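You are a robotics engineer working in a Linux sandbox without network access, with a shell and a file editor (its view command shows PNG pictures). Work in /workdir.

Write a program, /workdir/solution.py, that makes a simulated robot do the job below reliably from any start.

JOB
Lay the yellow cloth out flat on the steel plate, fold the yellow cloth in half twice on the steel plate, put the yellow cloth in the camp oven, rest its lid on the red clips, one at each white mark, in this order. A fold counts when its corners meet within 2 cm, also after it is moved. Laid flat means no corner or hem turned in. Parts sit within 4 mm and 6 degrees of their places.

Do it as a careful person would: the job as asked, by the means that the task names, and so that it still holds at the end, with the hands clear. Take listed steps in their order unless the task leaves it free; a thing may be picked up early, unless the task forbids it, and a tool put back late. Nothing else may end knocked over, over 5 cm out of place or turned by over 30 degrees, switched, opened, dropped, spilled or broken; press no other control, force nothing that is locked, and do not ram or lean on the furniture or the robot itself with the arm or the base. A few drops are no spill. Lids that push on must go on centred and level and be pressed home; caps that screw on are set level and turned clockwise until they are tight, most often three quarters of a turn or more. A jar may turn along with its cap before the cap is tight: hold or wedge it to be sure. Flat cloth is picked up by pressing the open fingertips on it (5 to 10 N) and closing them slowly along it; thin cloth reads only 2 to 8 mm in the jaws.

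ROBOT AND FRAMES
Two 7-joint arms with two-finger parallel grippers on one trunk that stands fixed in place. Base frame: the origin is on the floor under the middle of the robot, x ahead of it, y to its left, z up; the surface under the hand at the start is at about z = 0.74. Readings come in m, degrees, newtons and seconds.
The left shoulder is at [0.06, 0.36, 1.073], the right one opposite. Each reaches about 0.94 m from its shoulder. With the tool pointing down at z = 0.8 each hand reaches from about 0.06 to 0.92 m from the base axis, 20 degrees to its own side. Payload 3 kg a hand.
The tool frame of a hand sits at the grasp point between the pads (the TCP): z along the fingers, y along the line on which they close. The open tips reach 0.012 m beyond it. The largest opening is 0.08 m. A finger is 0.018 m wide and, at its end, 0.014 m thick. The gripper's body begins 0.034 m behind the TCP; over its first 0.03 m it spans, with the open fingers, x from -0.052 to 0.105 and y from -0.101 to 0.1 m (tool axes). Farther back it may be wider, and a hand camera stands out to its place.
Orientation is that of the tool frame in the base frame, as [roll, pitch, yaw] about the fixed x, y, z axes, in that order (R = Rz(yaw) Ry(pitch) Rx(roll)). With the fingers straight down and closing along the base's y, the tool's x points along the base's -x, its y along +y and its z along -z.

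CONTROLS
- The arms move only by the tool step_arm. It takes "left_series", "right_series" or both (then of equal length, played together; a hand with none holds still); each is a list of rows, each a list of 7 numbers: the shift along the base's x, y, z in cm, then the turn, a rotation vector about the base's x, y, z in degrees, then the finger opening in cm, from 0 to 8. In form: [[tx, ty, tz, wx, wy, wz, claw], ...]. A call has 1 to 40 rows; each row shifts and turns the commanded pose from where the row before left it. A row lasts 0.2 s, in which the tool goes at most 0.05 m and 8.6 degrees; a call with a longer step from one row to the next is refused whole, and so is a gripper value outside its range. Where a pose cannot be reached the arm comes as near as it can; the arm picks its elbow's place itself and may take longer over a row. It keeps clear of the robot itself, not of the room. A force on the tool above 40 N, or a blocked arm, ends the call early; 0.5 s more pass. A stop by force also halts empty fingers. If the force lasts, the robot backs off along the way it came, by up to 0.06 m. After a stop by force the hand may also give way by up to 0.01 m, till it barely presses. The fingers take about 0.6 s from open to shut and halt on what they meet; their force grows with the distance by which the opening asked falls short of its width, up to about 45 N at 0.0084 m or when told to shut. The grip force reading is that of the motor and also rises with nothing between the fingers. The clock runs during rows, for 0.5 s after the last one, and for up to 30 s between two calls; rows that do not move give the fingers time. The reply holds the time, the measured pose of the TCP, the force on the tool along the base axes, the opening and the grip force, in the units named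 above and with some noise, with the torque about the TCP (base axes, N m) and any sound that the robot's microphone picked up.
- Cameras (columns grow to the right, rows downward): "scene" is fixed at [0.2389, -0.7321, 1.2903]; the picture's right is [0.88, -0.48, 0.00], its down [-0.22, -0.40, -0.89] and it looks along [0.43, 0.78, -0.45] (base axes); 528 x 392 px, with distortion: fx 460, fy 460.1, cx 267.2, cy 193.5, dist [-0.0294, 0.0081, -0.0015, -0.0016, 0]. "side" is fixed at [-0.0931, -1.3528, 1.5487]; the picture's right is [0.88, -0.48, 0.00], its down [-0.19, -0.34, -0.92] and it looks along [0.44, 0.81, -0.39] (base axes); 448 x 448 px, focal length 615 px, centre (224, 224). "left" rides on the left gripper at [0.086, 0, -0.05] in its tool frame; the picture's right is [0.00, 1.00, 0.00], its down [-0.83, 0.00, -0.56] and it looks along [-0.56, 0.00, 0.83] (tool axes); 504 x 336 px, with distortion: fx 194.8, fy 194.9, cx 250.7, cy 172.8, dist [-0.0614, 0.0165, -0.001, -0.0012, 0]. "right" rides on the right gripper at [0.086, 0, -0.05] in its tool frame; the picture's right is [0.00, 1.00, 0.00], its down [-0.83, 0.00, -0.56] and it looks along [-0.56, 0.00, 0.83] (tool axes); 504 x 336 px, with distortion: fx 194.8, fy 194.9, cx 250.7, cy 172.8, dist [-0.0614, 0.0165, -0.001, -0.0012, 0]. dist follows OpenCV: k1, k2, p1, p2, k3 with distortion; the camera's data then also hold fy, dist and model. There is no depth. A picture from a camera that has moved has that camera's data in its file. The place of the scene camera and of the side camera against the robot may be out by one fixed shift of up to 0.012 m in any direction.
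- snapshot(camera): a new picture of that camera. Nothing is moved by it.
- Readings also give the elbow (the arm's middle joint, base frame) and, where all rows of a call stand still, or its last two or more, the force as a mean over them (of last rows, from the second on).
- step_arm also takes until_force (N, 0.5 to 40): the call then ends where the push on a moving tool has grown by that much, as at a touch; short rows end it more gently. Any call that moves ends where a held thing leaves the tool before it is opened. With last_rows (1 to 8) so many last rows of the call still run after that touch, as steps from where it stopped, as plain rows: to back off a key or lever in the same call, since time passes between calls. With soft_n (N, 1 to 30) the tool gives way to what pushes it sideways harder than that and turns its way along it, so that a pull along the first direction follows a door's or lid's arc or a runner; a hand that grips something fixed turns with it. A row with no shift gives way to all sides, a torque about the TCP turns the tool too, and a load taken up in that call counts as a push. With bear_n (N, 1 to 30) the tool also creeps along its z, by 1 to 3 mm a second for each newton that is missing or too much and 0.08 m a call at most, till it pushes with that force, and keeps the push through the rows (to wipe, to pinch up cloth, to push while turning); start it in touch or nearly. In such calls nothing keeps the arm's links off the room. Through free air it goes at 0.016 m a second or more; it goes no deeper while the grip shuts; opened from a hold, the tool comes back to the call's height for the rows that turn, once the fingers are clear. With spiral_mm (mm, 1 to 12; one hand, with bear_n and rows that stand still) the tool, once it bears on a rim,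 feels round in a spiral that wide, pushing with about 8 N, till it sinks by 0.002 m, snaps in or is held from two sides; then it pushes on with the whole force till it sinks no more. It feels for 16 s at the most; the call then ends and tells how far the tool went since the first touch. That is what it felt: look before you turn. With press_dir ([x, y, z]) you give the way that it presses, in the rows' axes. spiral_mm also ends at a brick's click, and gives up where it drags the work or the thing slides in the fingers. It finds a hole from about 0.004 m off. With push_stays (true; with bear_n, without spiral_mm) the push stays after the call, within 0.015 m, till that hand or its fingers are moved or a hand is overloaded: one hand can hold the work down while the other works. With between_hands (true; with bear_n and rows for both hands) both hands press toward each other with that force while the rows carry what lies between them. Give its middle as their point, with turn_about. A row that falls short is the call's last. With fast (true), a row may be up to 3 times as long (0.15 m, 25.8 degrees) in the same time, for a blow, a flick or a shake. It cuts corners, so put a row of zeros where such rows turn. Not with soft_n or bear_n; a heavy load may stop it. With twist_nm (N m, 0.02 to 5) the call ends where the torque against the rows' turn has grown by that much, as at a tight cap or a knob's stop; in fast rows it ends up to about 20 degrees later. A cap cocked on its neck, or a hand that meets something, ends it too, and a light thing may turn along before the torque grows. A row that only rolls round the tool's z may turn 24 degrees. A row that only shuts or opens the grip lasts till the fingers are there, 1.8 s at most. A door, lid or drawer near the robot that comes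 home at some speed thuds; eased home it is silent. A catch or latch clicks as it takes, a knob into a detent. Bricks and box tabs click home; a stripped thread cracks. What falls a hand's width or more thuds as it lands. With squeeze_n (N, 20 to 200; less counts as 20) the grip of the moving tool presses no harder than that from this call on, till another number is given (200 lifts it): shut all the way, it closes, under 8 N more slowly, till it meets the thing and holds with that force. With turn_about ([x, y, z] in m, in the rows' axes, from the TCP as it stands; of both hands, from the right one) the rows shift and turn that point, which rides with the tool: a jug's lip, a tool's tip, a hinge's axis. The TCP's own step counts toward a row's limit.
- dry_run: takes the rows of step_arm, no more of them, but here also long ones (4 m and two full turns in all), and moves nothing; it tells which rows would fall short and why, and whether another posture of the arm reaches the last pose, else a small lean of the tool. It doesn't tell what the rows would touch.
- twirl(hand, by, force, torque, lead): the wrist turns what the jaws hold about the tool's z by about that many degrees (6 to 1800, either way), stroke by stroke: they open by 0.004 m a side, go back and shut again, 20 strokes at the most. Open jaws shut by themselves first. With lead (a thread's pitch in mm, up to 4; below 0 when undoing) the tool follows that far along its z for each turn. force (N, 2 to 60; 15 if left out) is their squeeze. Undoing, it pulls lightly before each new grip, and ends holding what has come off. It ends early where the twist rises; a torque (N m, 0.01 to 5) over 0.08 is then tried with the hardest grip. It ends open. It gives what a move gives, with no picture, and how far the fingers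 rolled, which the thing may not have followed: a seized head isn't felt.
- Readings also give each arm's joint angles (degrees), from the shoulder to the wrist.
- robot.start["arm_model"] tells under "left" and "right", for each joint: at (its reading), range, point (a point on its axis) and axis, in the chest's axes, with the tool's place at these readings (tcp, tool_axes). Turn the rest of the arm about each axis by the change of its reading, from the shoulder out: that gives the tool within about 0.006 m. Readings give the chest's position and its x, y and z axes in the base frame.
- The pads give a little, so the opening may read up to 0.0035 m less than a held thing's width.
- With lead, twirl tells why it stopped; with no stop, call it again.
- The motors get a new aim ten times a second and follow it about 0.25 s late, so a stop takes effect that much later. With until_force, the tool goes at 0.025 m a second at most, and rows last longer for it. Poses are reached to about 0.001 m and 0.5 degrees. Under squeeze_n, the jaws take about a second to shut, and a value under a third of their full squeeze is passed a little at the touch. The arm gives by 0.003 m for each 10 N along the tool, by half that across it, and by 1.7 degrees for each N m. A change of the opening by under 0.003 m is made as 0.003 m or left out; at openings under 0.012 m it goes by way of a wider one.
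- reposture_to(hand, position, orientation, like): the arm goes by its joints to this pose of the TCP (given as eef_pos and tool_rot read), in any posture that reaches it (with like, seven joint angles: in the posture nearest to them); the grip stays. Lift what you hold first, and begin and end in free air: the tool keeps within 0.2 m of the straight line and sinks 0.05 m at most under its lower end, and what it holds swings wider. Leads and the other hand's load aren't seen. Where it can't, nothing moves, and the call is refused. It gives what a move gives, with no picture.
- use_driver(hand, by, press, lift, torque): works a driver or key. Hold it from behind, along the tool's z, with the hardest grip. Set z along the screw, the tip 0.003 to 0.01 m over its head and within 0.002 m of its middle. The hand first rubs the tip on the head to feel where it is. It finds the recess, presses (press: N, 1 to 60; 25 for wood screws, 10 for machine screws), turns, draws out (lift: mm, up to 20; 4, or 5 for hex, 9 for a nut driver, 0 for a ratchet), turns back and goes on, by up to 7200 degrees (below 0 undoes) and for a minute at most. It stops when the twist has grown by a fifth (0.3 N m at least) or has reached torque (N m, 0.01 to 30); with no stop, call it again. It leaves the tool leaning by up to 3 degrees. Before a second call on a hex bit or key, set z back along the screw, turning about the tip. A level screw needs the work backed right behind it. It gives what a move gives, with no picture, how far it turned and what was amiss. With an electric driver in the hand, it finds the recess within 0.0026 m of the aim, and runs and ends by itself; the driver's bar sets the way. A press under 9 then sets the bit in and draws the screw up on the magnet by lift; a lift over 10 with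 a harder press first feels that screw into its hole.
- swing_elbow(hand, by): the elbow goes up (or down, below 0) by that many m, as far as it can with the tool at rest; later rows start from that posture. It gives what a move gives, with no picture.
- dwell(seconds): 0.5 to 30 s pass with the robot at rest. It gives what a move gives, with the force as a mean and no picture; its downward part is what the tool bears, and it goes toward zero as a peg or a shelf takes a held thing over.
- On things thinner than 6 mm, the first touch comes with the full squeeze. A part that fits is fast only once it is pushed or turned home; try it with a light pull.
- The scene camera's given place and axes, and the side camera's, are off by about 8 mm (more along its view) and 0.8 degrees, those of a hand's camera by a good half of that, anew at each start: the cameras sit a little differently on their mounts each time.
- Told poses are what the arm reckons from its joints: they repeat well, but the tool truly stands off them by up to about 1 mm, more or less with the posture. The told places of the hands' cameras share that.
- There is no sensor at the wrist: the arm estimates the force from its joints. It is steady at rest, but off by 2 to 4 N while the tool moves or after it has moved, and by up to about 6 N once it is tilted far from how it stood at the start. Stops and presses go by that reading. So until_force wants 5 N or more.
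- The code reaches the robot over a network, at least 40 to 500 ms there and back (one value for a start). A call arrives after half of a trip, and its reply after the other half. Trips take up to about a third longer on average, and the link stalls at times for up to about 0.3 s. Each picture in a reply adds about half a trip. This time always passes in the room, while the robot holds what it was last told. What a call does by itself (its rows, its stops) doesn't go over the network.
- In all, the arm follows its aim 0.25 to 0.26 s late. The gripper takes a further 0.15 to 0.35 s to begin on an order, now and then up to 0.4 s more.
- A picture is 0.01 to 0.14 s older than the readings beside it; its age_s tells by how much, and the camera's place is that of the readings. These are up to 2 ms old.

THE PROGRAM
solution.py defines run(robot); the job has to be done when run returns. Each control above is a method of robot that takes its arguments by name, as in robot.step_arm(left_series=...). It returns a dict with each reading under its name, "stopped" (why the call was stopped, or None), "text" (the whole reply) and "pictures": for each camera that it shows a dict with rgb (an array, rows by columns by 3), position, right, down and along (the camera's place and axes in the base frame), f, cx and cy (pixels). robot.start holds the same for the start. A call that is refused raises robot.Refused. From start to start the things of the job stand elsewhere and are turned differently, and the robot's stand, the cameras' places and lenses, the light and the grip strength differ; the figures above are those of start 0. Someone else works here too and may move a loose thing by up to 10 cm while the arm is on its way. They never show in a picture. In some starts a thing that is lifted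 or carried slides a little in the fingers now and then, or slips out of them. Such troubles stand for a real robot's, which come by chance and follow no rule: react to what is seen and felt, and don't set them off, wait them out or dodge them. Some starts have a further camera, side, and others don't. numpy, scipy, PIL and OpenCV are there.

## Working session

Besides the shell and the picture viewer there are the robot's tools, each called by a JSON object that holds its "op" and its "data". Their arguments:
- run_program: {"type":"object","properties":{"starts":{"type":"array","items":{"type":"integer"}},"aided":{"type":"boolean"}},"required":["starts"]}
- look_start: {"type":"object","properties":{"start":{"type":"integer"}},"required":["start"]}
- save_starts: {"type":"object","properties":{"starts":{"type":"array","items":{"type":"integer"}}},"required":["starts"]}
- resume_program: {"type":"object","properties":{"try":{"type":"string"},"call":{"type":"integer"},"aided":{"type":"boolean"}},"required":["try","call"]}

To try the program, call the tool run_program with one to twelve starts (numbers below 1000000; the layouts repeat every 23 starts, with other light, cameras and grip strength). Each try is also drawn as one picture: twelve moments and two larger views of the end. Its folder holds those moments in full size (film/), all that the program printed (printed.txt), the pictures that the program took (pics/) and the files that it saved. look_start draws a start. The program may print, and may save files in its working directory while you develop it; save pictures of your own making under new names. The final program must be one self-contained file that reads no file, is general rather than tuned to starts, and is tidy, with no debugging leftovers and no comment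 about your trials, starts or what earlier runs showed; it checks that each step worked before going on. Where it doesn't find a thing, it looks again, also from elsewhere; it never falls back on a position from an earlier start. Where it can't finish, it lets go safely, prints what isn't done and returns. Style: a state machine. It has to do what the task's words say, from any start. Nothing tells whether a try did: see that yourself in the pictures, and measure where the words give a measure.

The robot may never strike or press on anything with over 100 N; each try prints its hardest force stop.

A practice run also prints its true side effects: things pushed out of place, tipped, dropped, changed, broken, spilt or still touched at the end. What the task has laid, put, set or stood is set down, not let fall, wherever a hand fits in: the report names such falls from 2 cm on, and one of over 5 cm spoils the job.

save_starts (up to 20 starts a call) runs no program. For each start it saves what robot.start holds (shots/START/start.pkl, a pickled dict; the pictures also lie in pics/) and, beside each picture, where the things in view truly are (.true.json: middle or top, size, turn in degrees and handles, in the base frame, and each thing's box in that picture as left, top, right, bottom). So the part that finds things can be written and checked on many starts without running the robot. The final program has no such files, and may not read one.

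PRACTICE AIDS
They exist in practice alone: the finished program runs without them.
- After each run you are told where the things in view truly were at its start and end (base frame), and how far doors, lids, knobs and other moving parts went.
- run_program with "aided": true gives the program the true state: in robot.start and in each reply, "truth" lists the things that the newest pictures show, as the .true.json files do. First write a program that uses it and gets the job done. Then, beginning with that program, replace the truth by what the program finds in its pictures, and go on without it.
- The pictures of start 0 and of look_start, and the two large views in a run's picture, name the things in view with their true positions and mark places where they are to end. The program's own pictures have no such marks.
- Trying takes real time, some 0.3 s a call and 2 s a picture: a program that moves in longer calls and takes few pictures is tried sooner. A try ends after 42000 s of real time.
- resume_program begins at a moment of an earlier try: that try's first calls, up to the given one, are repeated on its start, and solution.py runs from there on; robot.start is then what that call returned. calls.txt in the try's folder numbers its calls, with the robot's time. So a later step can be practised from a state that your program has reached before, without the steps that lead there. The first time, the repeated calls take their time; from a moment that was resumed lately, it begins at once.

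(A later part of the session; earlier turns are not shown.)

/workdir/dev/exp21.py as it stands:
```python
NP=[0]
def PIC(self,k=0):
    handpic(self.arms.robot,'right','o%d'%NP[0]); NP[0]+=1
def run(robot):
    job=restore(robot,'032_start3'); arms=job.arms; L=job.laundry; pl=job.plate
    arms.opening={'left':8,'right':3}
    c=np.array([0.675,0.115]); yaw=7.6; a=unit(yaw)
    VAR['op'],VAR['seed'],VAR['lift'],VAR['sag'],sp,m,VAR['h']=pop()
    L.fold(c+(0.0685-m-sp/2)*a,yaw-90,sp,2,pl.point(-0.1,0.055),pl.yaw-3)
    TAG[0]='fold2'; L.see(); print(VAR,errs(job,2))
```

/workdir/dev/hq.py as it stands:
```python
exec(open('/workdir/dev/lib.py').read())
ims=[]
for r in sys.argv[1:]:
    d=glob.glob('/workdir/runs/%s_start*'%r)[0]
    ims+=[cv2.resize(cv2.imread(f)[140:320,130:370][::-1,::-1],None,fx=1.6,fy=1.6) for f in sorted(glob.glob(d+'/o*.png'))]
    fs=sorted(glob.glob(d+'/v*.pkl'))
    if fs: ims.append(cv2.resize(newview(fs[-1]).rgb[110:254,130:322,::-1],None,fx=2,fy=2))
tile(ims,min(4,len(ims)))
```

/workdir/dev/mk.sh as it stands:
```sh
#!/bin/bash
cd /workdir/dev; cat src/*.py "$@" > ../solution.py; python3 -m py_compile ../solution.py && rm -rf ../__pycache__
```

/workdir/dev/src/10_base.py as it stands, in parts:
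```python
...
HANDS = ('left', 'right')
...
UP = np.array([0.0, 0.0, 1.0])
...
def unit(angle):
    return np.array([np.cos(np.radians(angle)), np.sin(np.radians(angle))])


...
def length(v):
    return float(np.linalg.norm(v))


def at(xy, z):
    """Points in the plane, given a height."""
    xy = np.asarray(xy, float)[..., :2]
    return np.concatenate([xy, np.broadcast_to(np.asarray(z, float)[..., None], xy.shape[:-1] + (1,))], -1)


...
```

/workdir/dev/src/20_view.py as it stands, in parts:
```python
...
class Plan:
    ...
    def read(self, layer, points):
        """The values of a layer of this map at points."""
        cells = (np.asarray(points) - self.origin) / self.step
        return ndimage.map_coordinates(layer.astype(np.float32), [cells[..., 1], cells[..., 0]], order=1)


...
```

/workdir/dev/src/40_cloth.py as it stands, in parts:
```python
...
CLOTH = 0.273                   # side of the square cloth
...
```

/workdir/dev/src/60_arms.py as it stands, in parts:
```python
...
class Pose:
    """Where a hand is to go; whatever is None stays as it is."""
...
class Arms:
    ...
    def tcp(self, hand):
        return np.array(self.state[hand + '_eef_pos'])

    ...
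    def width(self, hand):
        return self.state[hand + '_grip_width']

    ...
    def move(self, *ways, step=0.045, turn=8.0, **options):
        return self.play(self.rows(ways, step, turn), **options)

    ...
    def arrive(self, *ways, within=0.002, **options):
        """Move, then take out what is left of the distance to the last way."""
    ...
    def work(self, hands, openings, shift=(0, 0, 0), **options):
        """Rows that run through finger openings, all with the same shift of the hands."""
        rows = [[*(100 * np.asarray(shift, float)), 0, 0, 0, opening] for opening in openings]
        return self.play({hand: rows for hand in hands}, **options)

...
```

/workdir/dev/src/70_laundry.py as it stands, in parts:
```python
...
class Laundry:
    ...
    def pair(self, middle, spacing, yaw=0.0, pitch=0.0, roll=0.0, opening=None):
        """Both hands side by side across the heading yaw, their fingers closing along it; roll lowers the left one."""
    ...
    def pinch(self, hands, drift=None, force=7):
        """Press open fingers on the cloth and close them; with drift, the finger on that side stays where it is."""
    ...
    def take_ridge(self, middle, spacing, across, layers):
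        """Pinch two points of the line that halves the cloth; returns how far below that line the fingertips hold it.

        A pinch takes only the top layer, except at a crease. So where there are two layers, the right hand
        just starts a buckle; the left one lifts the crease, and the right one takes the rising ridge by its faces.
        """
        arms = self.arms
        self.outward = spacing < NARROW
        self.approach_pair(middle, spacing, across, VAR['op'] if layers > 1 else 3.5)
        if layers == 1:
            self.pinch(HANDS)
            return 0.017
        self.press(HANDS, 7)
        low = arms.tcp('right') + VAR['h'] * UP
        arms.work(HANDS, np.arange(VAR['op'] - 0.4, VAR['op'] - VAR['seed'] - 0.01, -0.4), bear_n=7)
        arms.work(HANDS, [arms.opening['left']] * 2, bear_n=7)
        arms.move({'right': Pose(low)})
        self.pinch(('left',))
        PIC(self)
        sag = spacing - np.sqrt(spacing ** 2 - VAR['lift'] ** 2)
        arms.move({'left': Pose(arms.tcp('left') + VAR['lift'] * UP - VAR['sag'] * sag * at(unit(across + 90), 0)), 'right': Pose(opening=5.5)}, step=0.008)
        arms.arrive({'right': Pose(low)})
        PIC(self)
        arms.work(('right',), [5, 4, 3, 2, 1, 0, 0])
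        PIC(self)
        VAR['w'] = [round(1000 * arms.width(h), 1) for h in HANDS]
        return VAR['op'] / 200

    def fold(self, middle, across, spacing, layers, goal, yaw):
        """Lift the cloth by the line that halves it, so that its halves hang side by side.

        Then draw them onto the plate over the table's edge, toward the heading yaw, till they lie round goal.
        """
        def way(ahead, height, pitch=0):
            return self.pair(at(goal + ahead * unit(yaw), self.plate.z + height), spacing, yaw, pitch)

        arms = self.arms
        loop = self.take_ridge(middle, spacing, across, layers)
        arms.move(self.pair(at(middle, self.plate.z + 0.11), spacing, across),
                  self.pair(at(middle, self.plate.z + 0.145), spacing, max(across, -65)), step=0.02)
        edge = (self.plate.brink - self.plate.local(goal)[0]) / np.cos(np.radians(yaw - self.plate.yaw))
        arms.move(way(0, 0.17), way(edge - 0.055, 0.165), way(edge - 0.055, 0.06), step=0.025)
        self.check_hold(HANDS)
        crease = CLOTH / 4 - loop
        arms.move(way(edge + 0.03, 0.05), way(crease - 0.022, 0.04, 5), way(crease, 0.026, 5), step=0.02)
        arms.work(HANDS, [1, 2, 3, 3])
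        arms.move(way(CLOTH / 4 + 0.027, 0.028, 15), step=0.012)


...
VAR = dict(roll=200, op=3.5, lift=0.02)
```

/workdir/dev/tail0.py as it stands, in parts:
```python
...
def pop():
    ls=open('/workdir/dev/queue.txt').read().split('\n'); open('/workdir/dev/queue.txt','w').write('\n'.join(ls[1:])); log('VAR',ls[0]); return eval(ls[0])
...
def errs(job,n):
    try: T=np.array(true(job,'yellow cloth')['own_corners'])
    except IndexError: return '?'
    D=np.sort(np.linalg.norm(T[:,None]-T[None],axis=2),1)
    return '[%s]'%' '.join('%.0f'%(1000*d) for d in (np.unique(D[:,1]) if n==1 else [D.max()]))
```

{"op": "resume_program", "data": {"try": "032_start3", "call": 140, "aided": true}}

```text
start 3: the program ran to its end; ended at 396 s after 32 calls; force stops 0; side effects: none; picture: runs/049_start3/film.png
truly, at the start (base frame, m): yellow cloth middle [0.676, 0.537, 0.759], its own corners [[0.671, 0.546, 0.741], [0.682, 0.451, 0.746], [0.697, 0.456, 0.763], [0.602, 0.611, 0.741]], 29% lying open; steel plate top [0.765, 0.085, 0.74], turned -90.0 degrees; oven top [0.815, -0.189, 0.766], turned -96.0 degrees; camp oven middle [0.815, -0.189, 0.786], turned -96.0 degrees; rim clip middle [0.605, -0.122, 0.76], turned -89.0 degrees; rim clip middle [0.606, -0.176, 0.76], turned -89.0 degrees; rim clip middle [0.607, -0.23, 0.76], turned -89.0 degrees; rim clip middle [0.608, -0.284, 0.76], turned -89.0 degrees; rim clip middle [0.609, -0.338, 0.76], turned -89.0 degrees; camp oven lid middle [0.929, 0.452, 0.766], turned -105.0 degrees; clip board middle [0.607, -0.23, 0.752], turned -89.0 degrees
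truly, at the end (base frame, m): yellow cloth middle [0.719, 0.127, 0.745], its own corners [[0.684, 0.049, 0.741], [0.679, 0.053, 0.741], [0.67, 0.044, 0.741], [0.682, 0.05, 0.746]], 26% lying open; steel plate top [0.765, 0.085, 0.74], turned -90.0 degrees; oven top [0.815, -0.189, 0.766], turned -96.0 degrees; camp oven middle [0.815, -0.189, 0.786], turned -96.0 degrees; rim clip middle [0.605, -0.122, 0.76], turned -89.0 degrees; rim clip middle [0.606, -0.176, 0.76], turned -89.0 degrees; rim clip middle [0.607, -0.23, 0.76], turned -89.0 degrees; rim clip middle [0.608, -0.284, 0.76], turned -89.0 degrees; rim clip middle [0.609, -0.338, 0.76], turned -89.0 degrees; camp oven lid middle [0.929, 0.452, 0.766], turned -105.0 degrees; clip board middle [0.607, -0.23, 0.752], turned -89.0 degrees
{'roll': 200, 'op': 6, 'lift': 0.07, 'seed': 0.8, 'sag': 0.6, 'h': 0.012, 'w': [4.6, 4.1]} [15]
```

```bash
cd /workdir/dev; python3 hq.py 048 049
```

```text
(no output)
```

View /tmp/c.png

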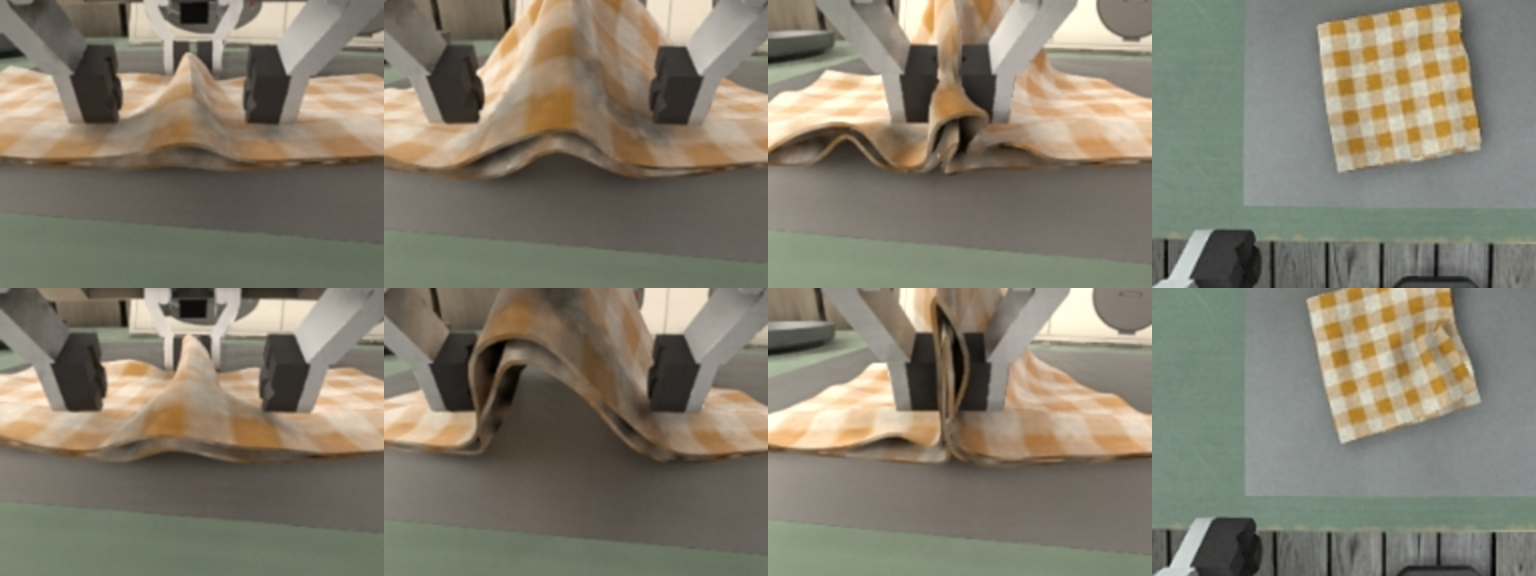

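```bash
cd /workdir/dev; python3 - <<'E'
p='src/70_laundry.py'; s=open(p).read()
a=s.index("        arms.move({'right': Pose(low)})\n"); b=s.index("    def fold(")
s=s[:a]+'''        arms.move({'right': Pose(low)})
        self.pinch(('left',))
        PIC(self, 1)
        back = -at(unit(across + 90), 0)
        top = arms.tcp('left') + VAR['lift'] * UP + VAR['sag'] * back
        station = at(top + VAR['dr'] * back, self.plate.z + 0.014 + VAR['h'])
        arms.move({'right': Pose(at(low, station[2]), opening=8)})
        arms.move({'left': Pose(top)}, step=0.008)
        arms.arrive({'right': Pose(station)})
        PIC(self)
        arms.work(('right',), [7, 6, 5, 4, 3, 2, 1, 0, 0])
        PIC(self)
        VAR['w'] = [round(1000 * arms.width(h), 1) for h in HANDS]
        VAR['sp'] = length(top - station) - 0.003
        return VAR['op'] / 200

'''+s[b:]
s=s.replace("low = arms.tcp('right') + VAR['h'] * UP","low = arms.tcp('right') + 0.006 * UP")
s=s.replace("""        arms.work(HANDS, np.arange(VAR['op'] - 0.4, VAR['op'] - VAR['seed'] - 0.01, -0.4), bear_n=7)
""","""        if VAR['seed']: arms.work(HANDS, np.arange(VAR['op'] - 0.4, VAR['op'] - VAR['seed'] - 0.01, -0.4), bear_n=7)
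""")
s=s.replace("""        arms.move(self.pair(at(middle, self.plate.z + 0.11), spacing, across),""","""        if layers > 1: spacing = VAR['sp']
        arms.move(self.pair(at(middle, self.plate.z + 0.11), spacing, across),""")
s=s.replace("""        crease = CLOTH / 4 - loop
""","""        crease = CLOTH / 4 - loop
        PIC(self, 1)
""").replace("""        arms.work(HANDS, [1, 2, 3, 3])
""","""        PIC(self, 1)
        arms.work(HANDS, [1, 2, 3, 3])
        PIC(self, 1)
""")
open(p,'w').write(s)
s=open('exp21.py').read()
s=s.replace("VAR['sag'],sp,m,VAR['h']=pop()","VAR['sag'],VAR['dr'],VAR['h']=pop(); sp=0.115; m=0.006")
a=s.index("def PIC"); b=s.index("def run")
s=s[:a]+'''OUT=[]
def PIC(self,k=0):
    o=self.arms.robot.snapshot(camera='scene' if k else 'right')
    if not k: cv2.imwrite('o%d.png'%NP[0],o['pictures']['right']['rgb'][:,:,::-1]); NP[0]+=1
    T=[np.array(t['own_corners']) for t in o['truth'] if t['name']=='yellow cloth']
    if T: T=T[0]; OUT.append('/'.join('%.0f'%(1000*length(T[i]-T[j])) for i,j in ((0,1),(3,2),(0,3),(1,2))))
'''+s[b:]
s=s.replace("print(VAR,errs(job,2))","print(VAR['w'],*OUT,errs(job,2))")
open('exp21.py','w').write(s)
E
printf '5,0.8,0.09,0.0,0.1,0.025\n5,0,0.075,0.0,0.1,0.012\n' > queue.txt; ./mk.sh tail0.py exp21.py
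```

```text
(no output)
```

{"op": "resume_program", "data": {"try": "032_start3", "call": 140, "aided": true}}

```text
start 3: the program ran to its end; ended at 392 s after 36 calls; force stops 0; side effects: none; picture: runs/050_start3/film.png
truly, at the start (base frame, m): yellow cloth middle [0.676, 0.537, 0.759], its own corners [[0.671, 0.546, 0.741], [0.682, 0.451, 0.746], [0.697, 0.456, 0.763], [0.602, 0.611, 0.741]], 29% lying open; steel plate top [0.765, 0.085, 0.74], turned -90.0 degrees; oven top [0.815, -0.189, 0.766], turned -96.0 degrees; camp oven middle [0.815, -0.189, 0.786], turned -96.0 degrees; rim clip middle [0.605, -0.122, 0.76], turned -89.0 degrees; rim clip middle [0.606, -0.176, 0.76], turned -89.0 degrees; rim clip middle [0.607, -0.23, 0.76], turned -89.0 degrees; rim clip middle [0.608, -0.284, 0.76], turned -89.0 degrees; rim clip middle [0.609, -0.338, 0.76], turned -89.0 degrees; camp oven lid middle [0.929, 0.452, 0.766], turned -105.0 degrees; clip board middle [0.607, -0.23, 0.752], turned -89.0 degrees
truly, at the end (base frame, m): yellow cloth middle [0.693, 0.12, 0.747], its own corners [[0.666, 0.053, 0.752], [0.656, 0.048, 0.754], [0.65, 0.034, 0.754], [0.666, 0.038, 0.758]], 26% lying open; steel plate top [0.765, 0.085, 0.74], turned -90.0 degrees; oven top [0.815, -0.189, 0.766], turned -96.0 degrees; camp oven middle [0.815, -0.189, 0.786], turned -96.0 degrees; rim clip middle [0.605, -0.122, 0.76], turned -89.0 degrees; rim clip middle [0.606, -0.176, 0.76], turned -89.0 degrees; rim clip middle [0.607, -0.23, 0.76], turned -89.0 degrees; rim clip middle [0.608, -0.284, 0.76], turned -89.0 degrees; rim clip middle [0.609, -0.338, 0.76], turned -89.0 degrees; camp oven lid middle [0.929, 0.452, 0.766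], turned -105.0 degrees; clip board middle [0.607, -0.23, 0.752], turned -89.0 degrees
[2.3, 4.1] 6/5/267/263 5/5/193/189 5/9/172/173 9/36/70/40 10/17/18/16 10/14/16/17 [25]
```

{"op": "resume_program", "data": {"try": "032_start3", "call": 140, "aided": true}}

```text
start 3: the program ran to its end; ended at 398 s after 35 calls; force stops 0; side effects: none; picture: runs/051_start3/film.png
truly, at the start (base frame, m): yellow cloth middle [0.676, 0.537, 0.759], its own corners [[0.671, 0.546, 0.741], [0.682, 0.451, 0.746], [0.697, 0.456, 0.763], [0.602, 0.611, 0.741]], 29% lying open; steel plate top [0.765, 0.085, 0.74], turned -90.0 degrees; oven top [0.815, -0.189, 0.766], turned -96.0 degrees; camp oven middle [0.815, -0.189, 0.786], turned -96.0 degrees; rim clip middle [0.605, -0.122, 0.76], turned -89.0 degrees; rim clip middle [0.606, -0.176, 0.76], turned -89.0 degrees; rim clip middle [0.607, -0.23, 0.76], turned -89.0 degrees; rim clip middle [0.608, -0.284, 0.76], turned -89.0 degrees; rim clip middle [0.609, -0.338, 0.76], turned -89.0 degrees; camp oven lid middle [0.929, 0.452, 0.766], turned -105.0 degrees; clip board middle [0.607, -0.23, 0.752], turned -89.0 degrees
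truly, at the end (base frame, m): yellow cloth middle [0.718, 0.123, 0.746], its own corners [[0.686, 0.049, 0.741], [0.682, 0.048, 0.742], [0.682, 0.031, 0.741], [0.678, 0.059, 0.754]], 27% lying open; steel plate top [0.765, 0.085, 0.74], turned -90.0 degrees; oven top [0.815, -0.189, 0.766], turned -96.0 degrees; camp oven middle [0.815, -0.189, 0.786], turned -96.0 degrees; rim clip middle [0.605, -0.122, 0.76], turned -89.0 degrees; rim clip middle [0.606, -0.176, 0.76], turned -89.0 degrees; rim clip middle [0.607, -0.23, 0.76], turned -89.0 degrees; rim clip middle [0.608, -0.284, 0.76], turned -89.0 degrees; rim clip middle [0.609, -0.338, 0.76], turned -89.0 degrees; camp oven lid middle [0.929, 0.452, 0.766], turned -105.0 degrees; clip board middle [0.607, -0.23, 0.752], turned -89.0 degrees
[3.2, 4.1] 7/5/273/269 5/5/220/217 4/12/180/187 15/54/89/38 5/36/23/17 5/36/23/17 [31]
```

```bash
cd /workdir/dev; sed -i 's/min(4,len(ims))/int(os.environ.get("C",4))/; 1a import os' hq.py; C=6 python3 hq.py 050 051
```

```text
(no output)
```

View /tmp/c.png

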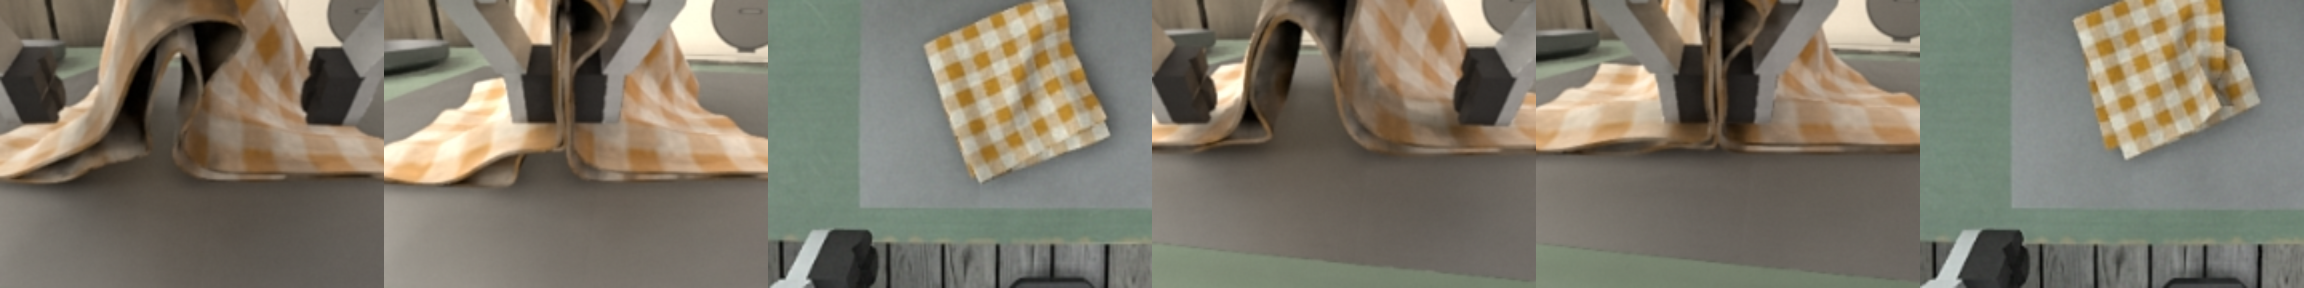

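```bash
cd /workdir; ls; ls dev dev/src; wc -l dev/src/*; cat dev/mk.sh; cat dev/src/10_base.py dev/src/20_view.py
```

```text
dev
pics
runs
shots
solution.py
start0
dev:
base0.py
base1.py
cam0.py
errs.sh
exp1.py
exp10.py
exp11.py
exp12.py
exp13.py
exp14.py
exp15.py
exp16.py
exp17.py
exp18.py
exp19.py
exp2.py
exp20.py
exp21.py
exp3.py
exp4.py
exp5.py
exp6.py
exp7.py
exp8.py
exp9.py
hp.py
hq.py
lib.py
m023.pkl
mk.sh
mont.py
queue.txt
src
strip.py
t_cal.py
tail0.py
top.py
zoom.py

dev/src:
10_base.py
20_view.py
30_plate.py
40_cloth.py
60_arms.py
70_laundry.py
80_job.py
   91 dev/src/10_base.py
  116 dev/src/20_view.py
   98 dev/src/30_plate.py
  204 dev/src/40_cloth.py
  130 dev/src/60_arms.py
  223 dev/src/70_laundry.py
   30 dev/src/80_job.py
  892 total
#!/bin/bash
cd /workdir/dev; cat src/*.py "$@" > ../solution.py; python3 -m py_compile ../solution.py && rm -rf ../__pycache__
"""Store a camp oven: spread and fold the cloth, put it in the oven, set the clips, rest the lid on them.

The job is a state machine (class Job). Everything is found in the pictures of the two hand
cameras, which are first calibrated on the edges of the steel plate. Lengths are in metres,
angles in degrees, finger openings in centimetres, all in the base frame.
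"""
from dataclasses import dataclass

import cv2
import numpy as np
from scipy import ndimage
from scipy.optimize import least_squares
from scipy.spatial.transform import Rotation

HANDS = ('left', 'right')
SIDE = {'left': 1, 'right': -1}
SHOULDER = {hand: np.array([0.06, 0.36 * SIDE[hand]]) for hand in HANDS}
SURFACE_Z = 0.74                # rough height of the table, refined by the calibration
TIP = 0.012                     # fingertips beyond the TCP
UP = np.array([0.0, 0.0, 1.0])


class Trouble(Exception):
    """A step did not work out."""


class Slipped(Trouble):
    """A hand lost what it held."""


class Unreachable(Trouble):
    """An arm fell short of a pose."""


# ---------------------------------------------------------------- geometry

def unit(angle):
    return np.array([np.cos(np.radians(angle)), np.sin(np.radians(angle))])


def heading(v):
    return float(np.degrees(np.arctan2(v[1], v[0])))


def wrap(angle, period=360.0):
    return (angle + period / 2) % period - period / 2


def length(v):
    return float(np.linalg.norm(v))


def at(xy, z):
    """Points in the plane, given a height."""
    xy = np.asarray(xy, float)[..., :2]
    return np.concatenate([xy, np.broadcast_to(np.asarray(z, float)[..., None], xy.shape[:-1] + (1,))], -1)


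def spin(axis, angle):
    return Rotation.from_rotvec(np.asarray(axis, float) * angle, degrees=True).as_matrix()


def tipped(toward, angle):
    """The turn that swings downward fingers toward a heading."""
    return spin(at(unit(toward - 90), 0), angle)


def tool(yaw=0.0, lean=0.0):
    """Fingers down with the camera on the side opposite to yaw; lean swings the fingers toward yaw."""
    return tipped(yaw, lean) @ spin(UP, yaw) @ np.diag([-1.0, 1.0, -1.0])


def fit_line(points):
    """Middle and direction of the line through points."""
    middle = points.mean(0)
    return middle, np.linalg.svd(points - middle, full_matrices=False)[2][0]


def crossing(a, u, b, v):
    """Where the lines a + s u and b + t v meet."""
    return a + u * np.linalg.solve(np.array([u, -v]).T, b - a)[0]


def disc(radius):
    return cv2.getStructuringElement(cv2.MORPH_ELLIPSE, (2 * radius + 1, 2 * radius + 1))


def box_corners(x, y, z):
    return np.array([[a, b, c] for a in x for b in y for c in z])


# ---------------------------------------------------------------- pictures

GREEN, WARM, LIGHT = range(3)


class View:
    """A hand camera's picture, as log colours against those of the table top.

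    The channels are GREEN (green over red and blue), WARM (red over blue) and LIGHT. Pixels
    that show the hand itself are NaN.
    """

    def __init__(self, picture, tcp, axes, opening, mount):
        self.told_place = np.array(picture['position'], float)
        self.told_axes = np.array([picture['right'], picture['down'], picture['along']], float).T
        self.focal = np.array([picture['f'], picture.get('fy', picture['f'])], float)
        self.centre = np.array([picture['cx'], picture['cy']], float)
        self.dist = np.array(picture.get('dist', np.zeros(5)), float)
        self.remount(mount)
        r, g, b = np.moveaxis(np.log(picture['rgb'].astype(np.float32) + 4), 2, 0)
        self.colours = np.dstack([g - (r + b) / 2, r - b, (r + g + b) / 3])
        self.colours[self._hand_mask(tcp, axes, opening)] = np.nan
        self.colours -= self._table_colour()

    def remount(self, mount):
        """Correct the told camera pose by a shift and a turn in the camera's own axes."""
        self.place = self.told_place + self.told_axes @ mount[:3]
        self.axes = self.told_axes @ Rotation.from_rotvec(mount[3:], degrees=True).as_matrix()

    def _hand_mask(self, tcp, axes, opening):
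        mask = np.zeros(self.colours.shape[:2], np.uint8)
        for side in (-1, 1):
            span = side * (opening / 2 + np.array([-0.004, 0.021]))
            finger = box_corners((-0.013, 0.013), span, (-0.036, TIP + 0.003))
            cv2.fillConvexPoly(mask, cv2.convexHull(self.project(tcp + finger @ axes.T).astype(np.int32)), 1)
        mask[int(self.project(tcp + axes @ [0.036, 0, -0.027])[1]):] = 1
        return mask > 0

    def _table_colour(self):
        smooth = cv2.blur(self.colours, (5, 5)).reshape(-1, 3)
        green = smooth[(smooth[:, GREEN] > 0.07) & (np.abs(smooth[:, WARM]) < 0.22) & (smooth[:, LIGHT] > 3.6)]
        if len(green) < 1500:
            raise Trouble('the table top is not in the picture')
        rough = np.median(green, axis=0)
        return np.median(green[np.abs(green[:, WARM] - rough[WARM]) < 0.05], axis=0)

    def project(self, points):
        q = (np.asarray(points, float) - self.place) @ self.axes
        depth = np.maximum(q[..., 2], 1e-3)
        x, y = q[..., 0] / depth, q[..., 1] / depth
        r2 = np.minimum(x * x + y * y, 4.0)
        k1, k2, p1, p2, k3 = self.dist
        gain = 1 + r2 * (k1 + r2 * (k2 + r2 * k3))
        flat = np.stack([x * gain + 2 * p1 * x * y + p2 * (r2 + 2 * x * x),
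                         y * gain + 2 * p2 * x * y + p1 * (r2 + 2 * y * y)], -1)
        return np.clip(flat * self.focal + self.centre, -3000, 3000)

    def rays(self, pixels):
        """Lines of sight in the camera's own axes."""
        flat = (np.asarray(pixels, float).reshape(-1, 1, 2) - self.centre) / self.focal
        stop = (cv2.TERM_CRITERIA_COUNT, 30, 0)
        return at(cv2.undistortPointsIter(flat, np.eye(3), self.dist, None, None, stop)[:, 0], 1.0)

    def drop(self, rays, z):
        """Where lines of sight meet the height z."""
        ways = rays @ self.axes.T
        return (self.place + ways * ((z - self.place[2]) / ways[:, 2])[:, None])[:, :2]

    def sample(self, points):
        """The colours seen at points in space."""
        pixels = self.project(points).astype(np.float32)
        grid = pixels.reshape(-1, pixels.shape[-2], 2)
        seen = cv2.remap(self.colours, grid, None, cv2.INTER_LINEAR, borderValue=(np.nan,) * 3)
        return seen.reshape(pixels.shape[:-1] + (3,))


class Plan:
    """A view redrawn as a square map of one height; rows run along y, columns along x."""

    def __init__(self, view, centre, reach, z, step):
        self.step, self.z = step, z
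        self.origin = np.asarray(centre, float)[:2] - reach
        ticks = np.arange(int(2 * reach / step) + 1)
        self.xy = self.points(np.dstack(np.meshgrid(ticks, ticks)))
        self.colours = view.sample(at(self.xy, z))

    def points(self, cells):
        return self.origin + self.step * np.asarray(cells, float)

    def read(self, layer, points):
        """The values of a layer of this map at points."""
        cells = (np.asarray(points) - self.origin) / self.step
        return ndimage.map_coordinates(layer.astype(np.float32), [cells[..., 1], cells[..., 0]], order=1)


def find_step(view, points, normals, z, reach, level):
    """Trace an edge: near each point, where level(colours) passes from below 0 to above 0 along the normal.

    Returns the places found and which of the points they belong to.
    """
    offsets = np.arange(-reach - 0.004, reach + 0.0041, 0.0005)
    levels = level(view.sample(at(points[:, None] + normals[..., None, :] * offsets[:, None], z)))
    levels = np.clip(levels, -1, 1)
    span = 8
    sums = np.cumsum(np.nan_to_num(levels), 1) / span
    after, before = sums[:, 2 * span:] - sums[:, span:-span], sums[:, span:-span] - sums[:, :-2 * span]
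    best = np.argmax(after - before, 1)
    rows = np.arange(len(points))
    window = levels[rows[:, None], best[:, None] + np.arange(1, 2 * span + 1)]
    good = (window[:, :3].mean(1) < -0.5) & (window[:, -3:].mean(1) > 0.5) & np.isfinite(window).all(1)
    low, high = window[:, :3].mean(1, keepdims=True), window[:, -3:].mean(1, keepdims=True)
    share = ((window - low) / np.maximum(high - low, 1e-3)).mean(1)
    shift = offsets[best] + 0.00025 + 0.008 * (1 - share)
    return (points + normals * shift[:, None])[good], good
```

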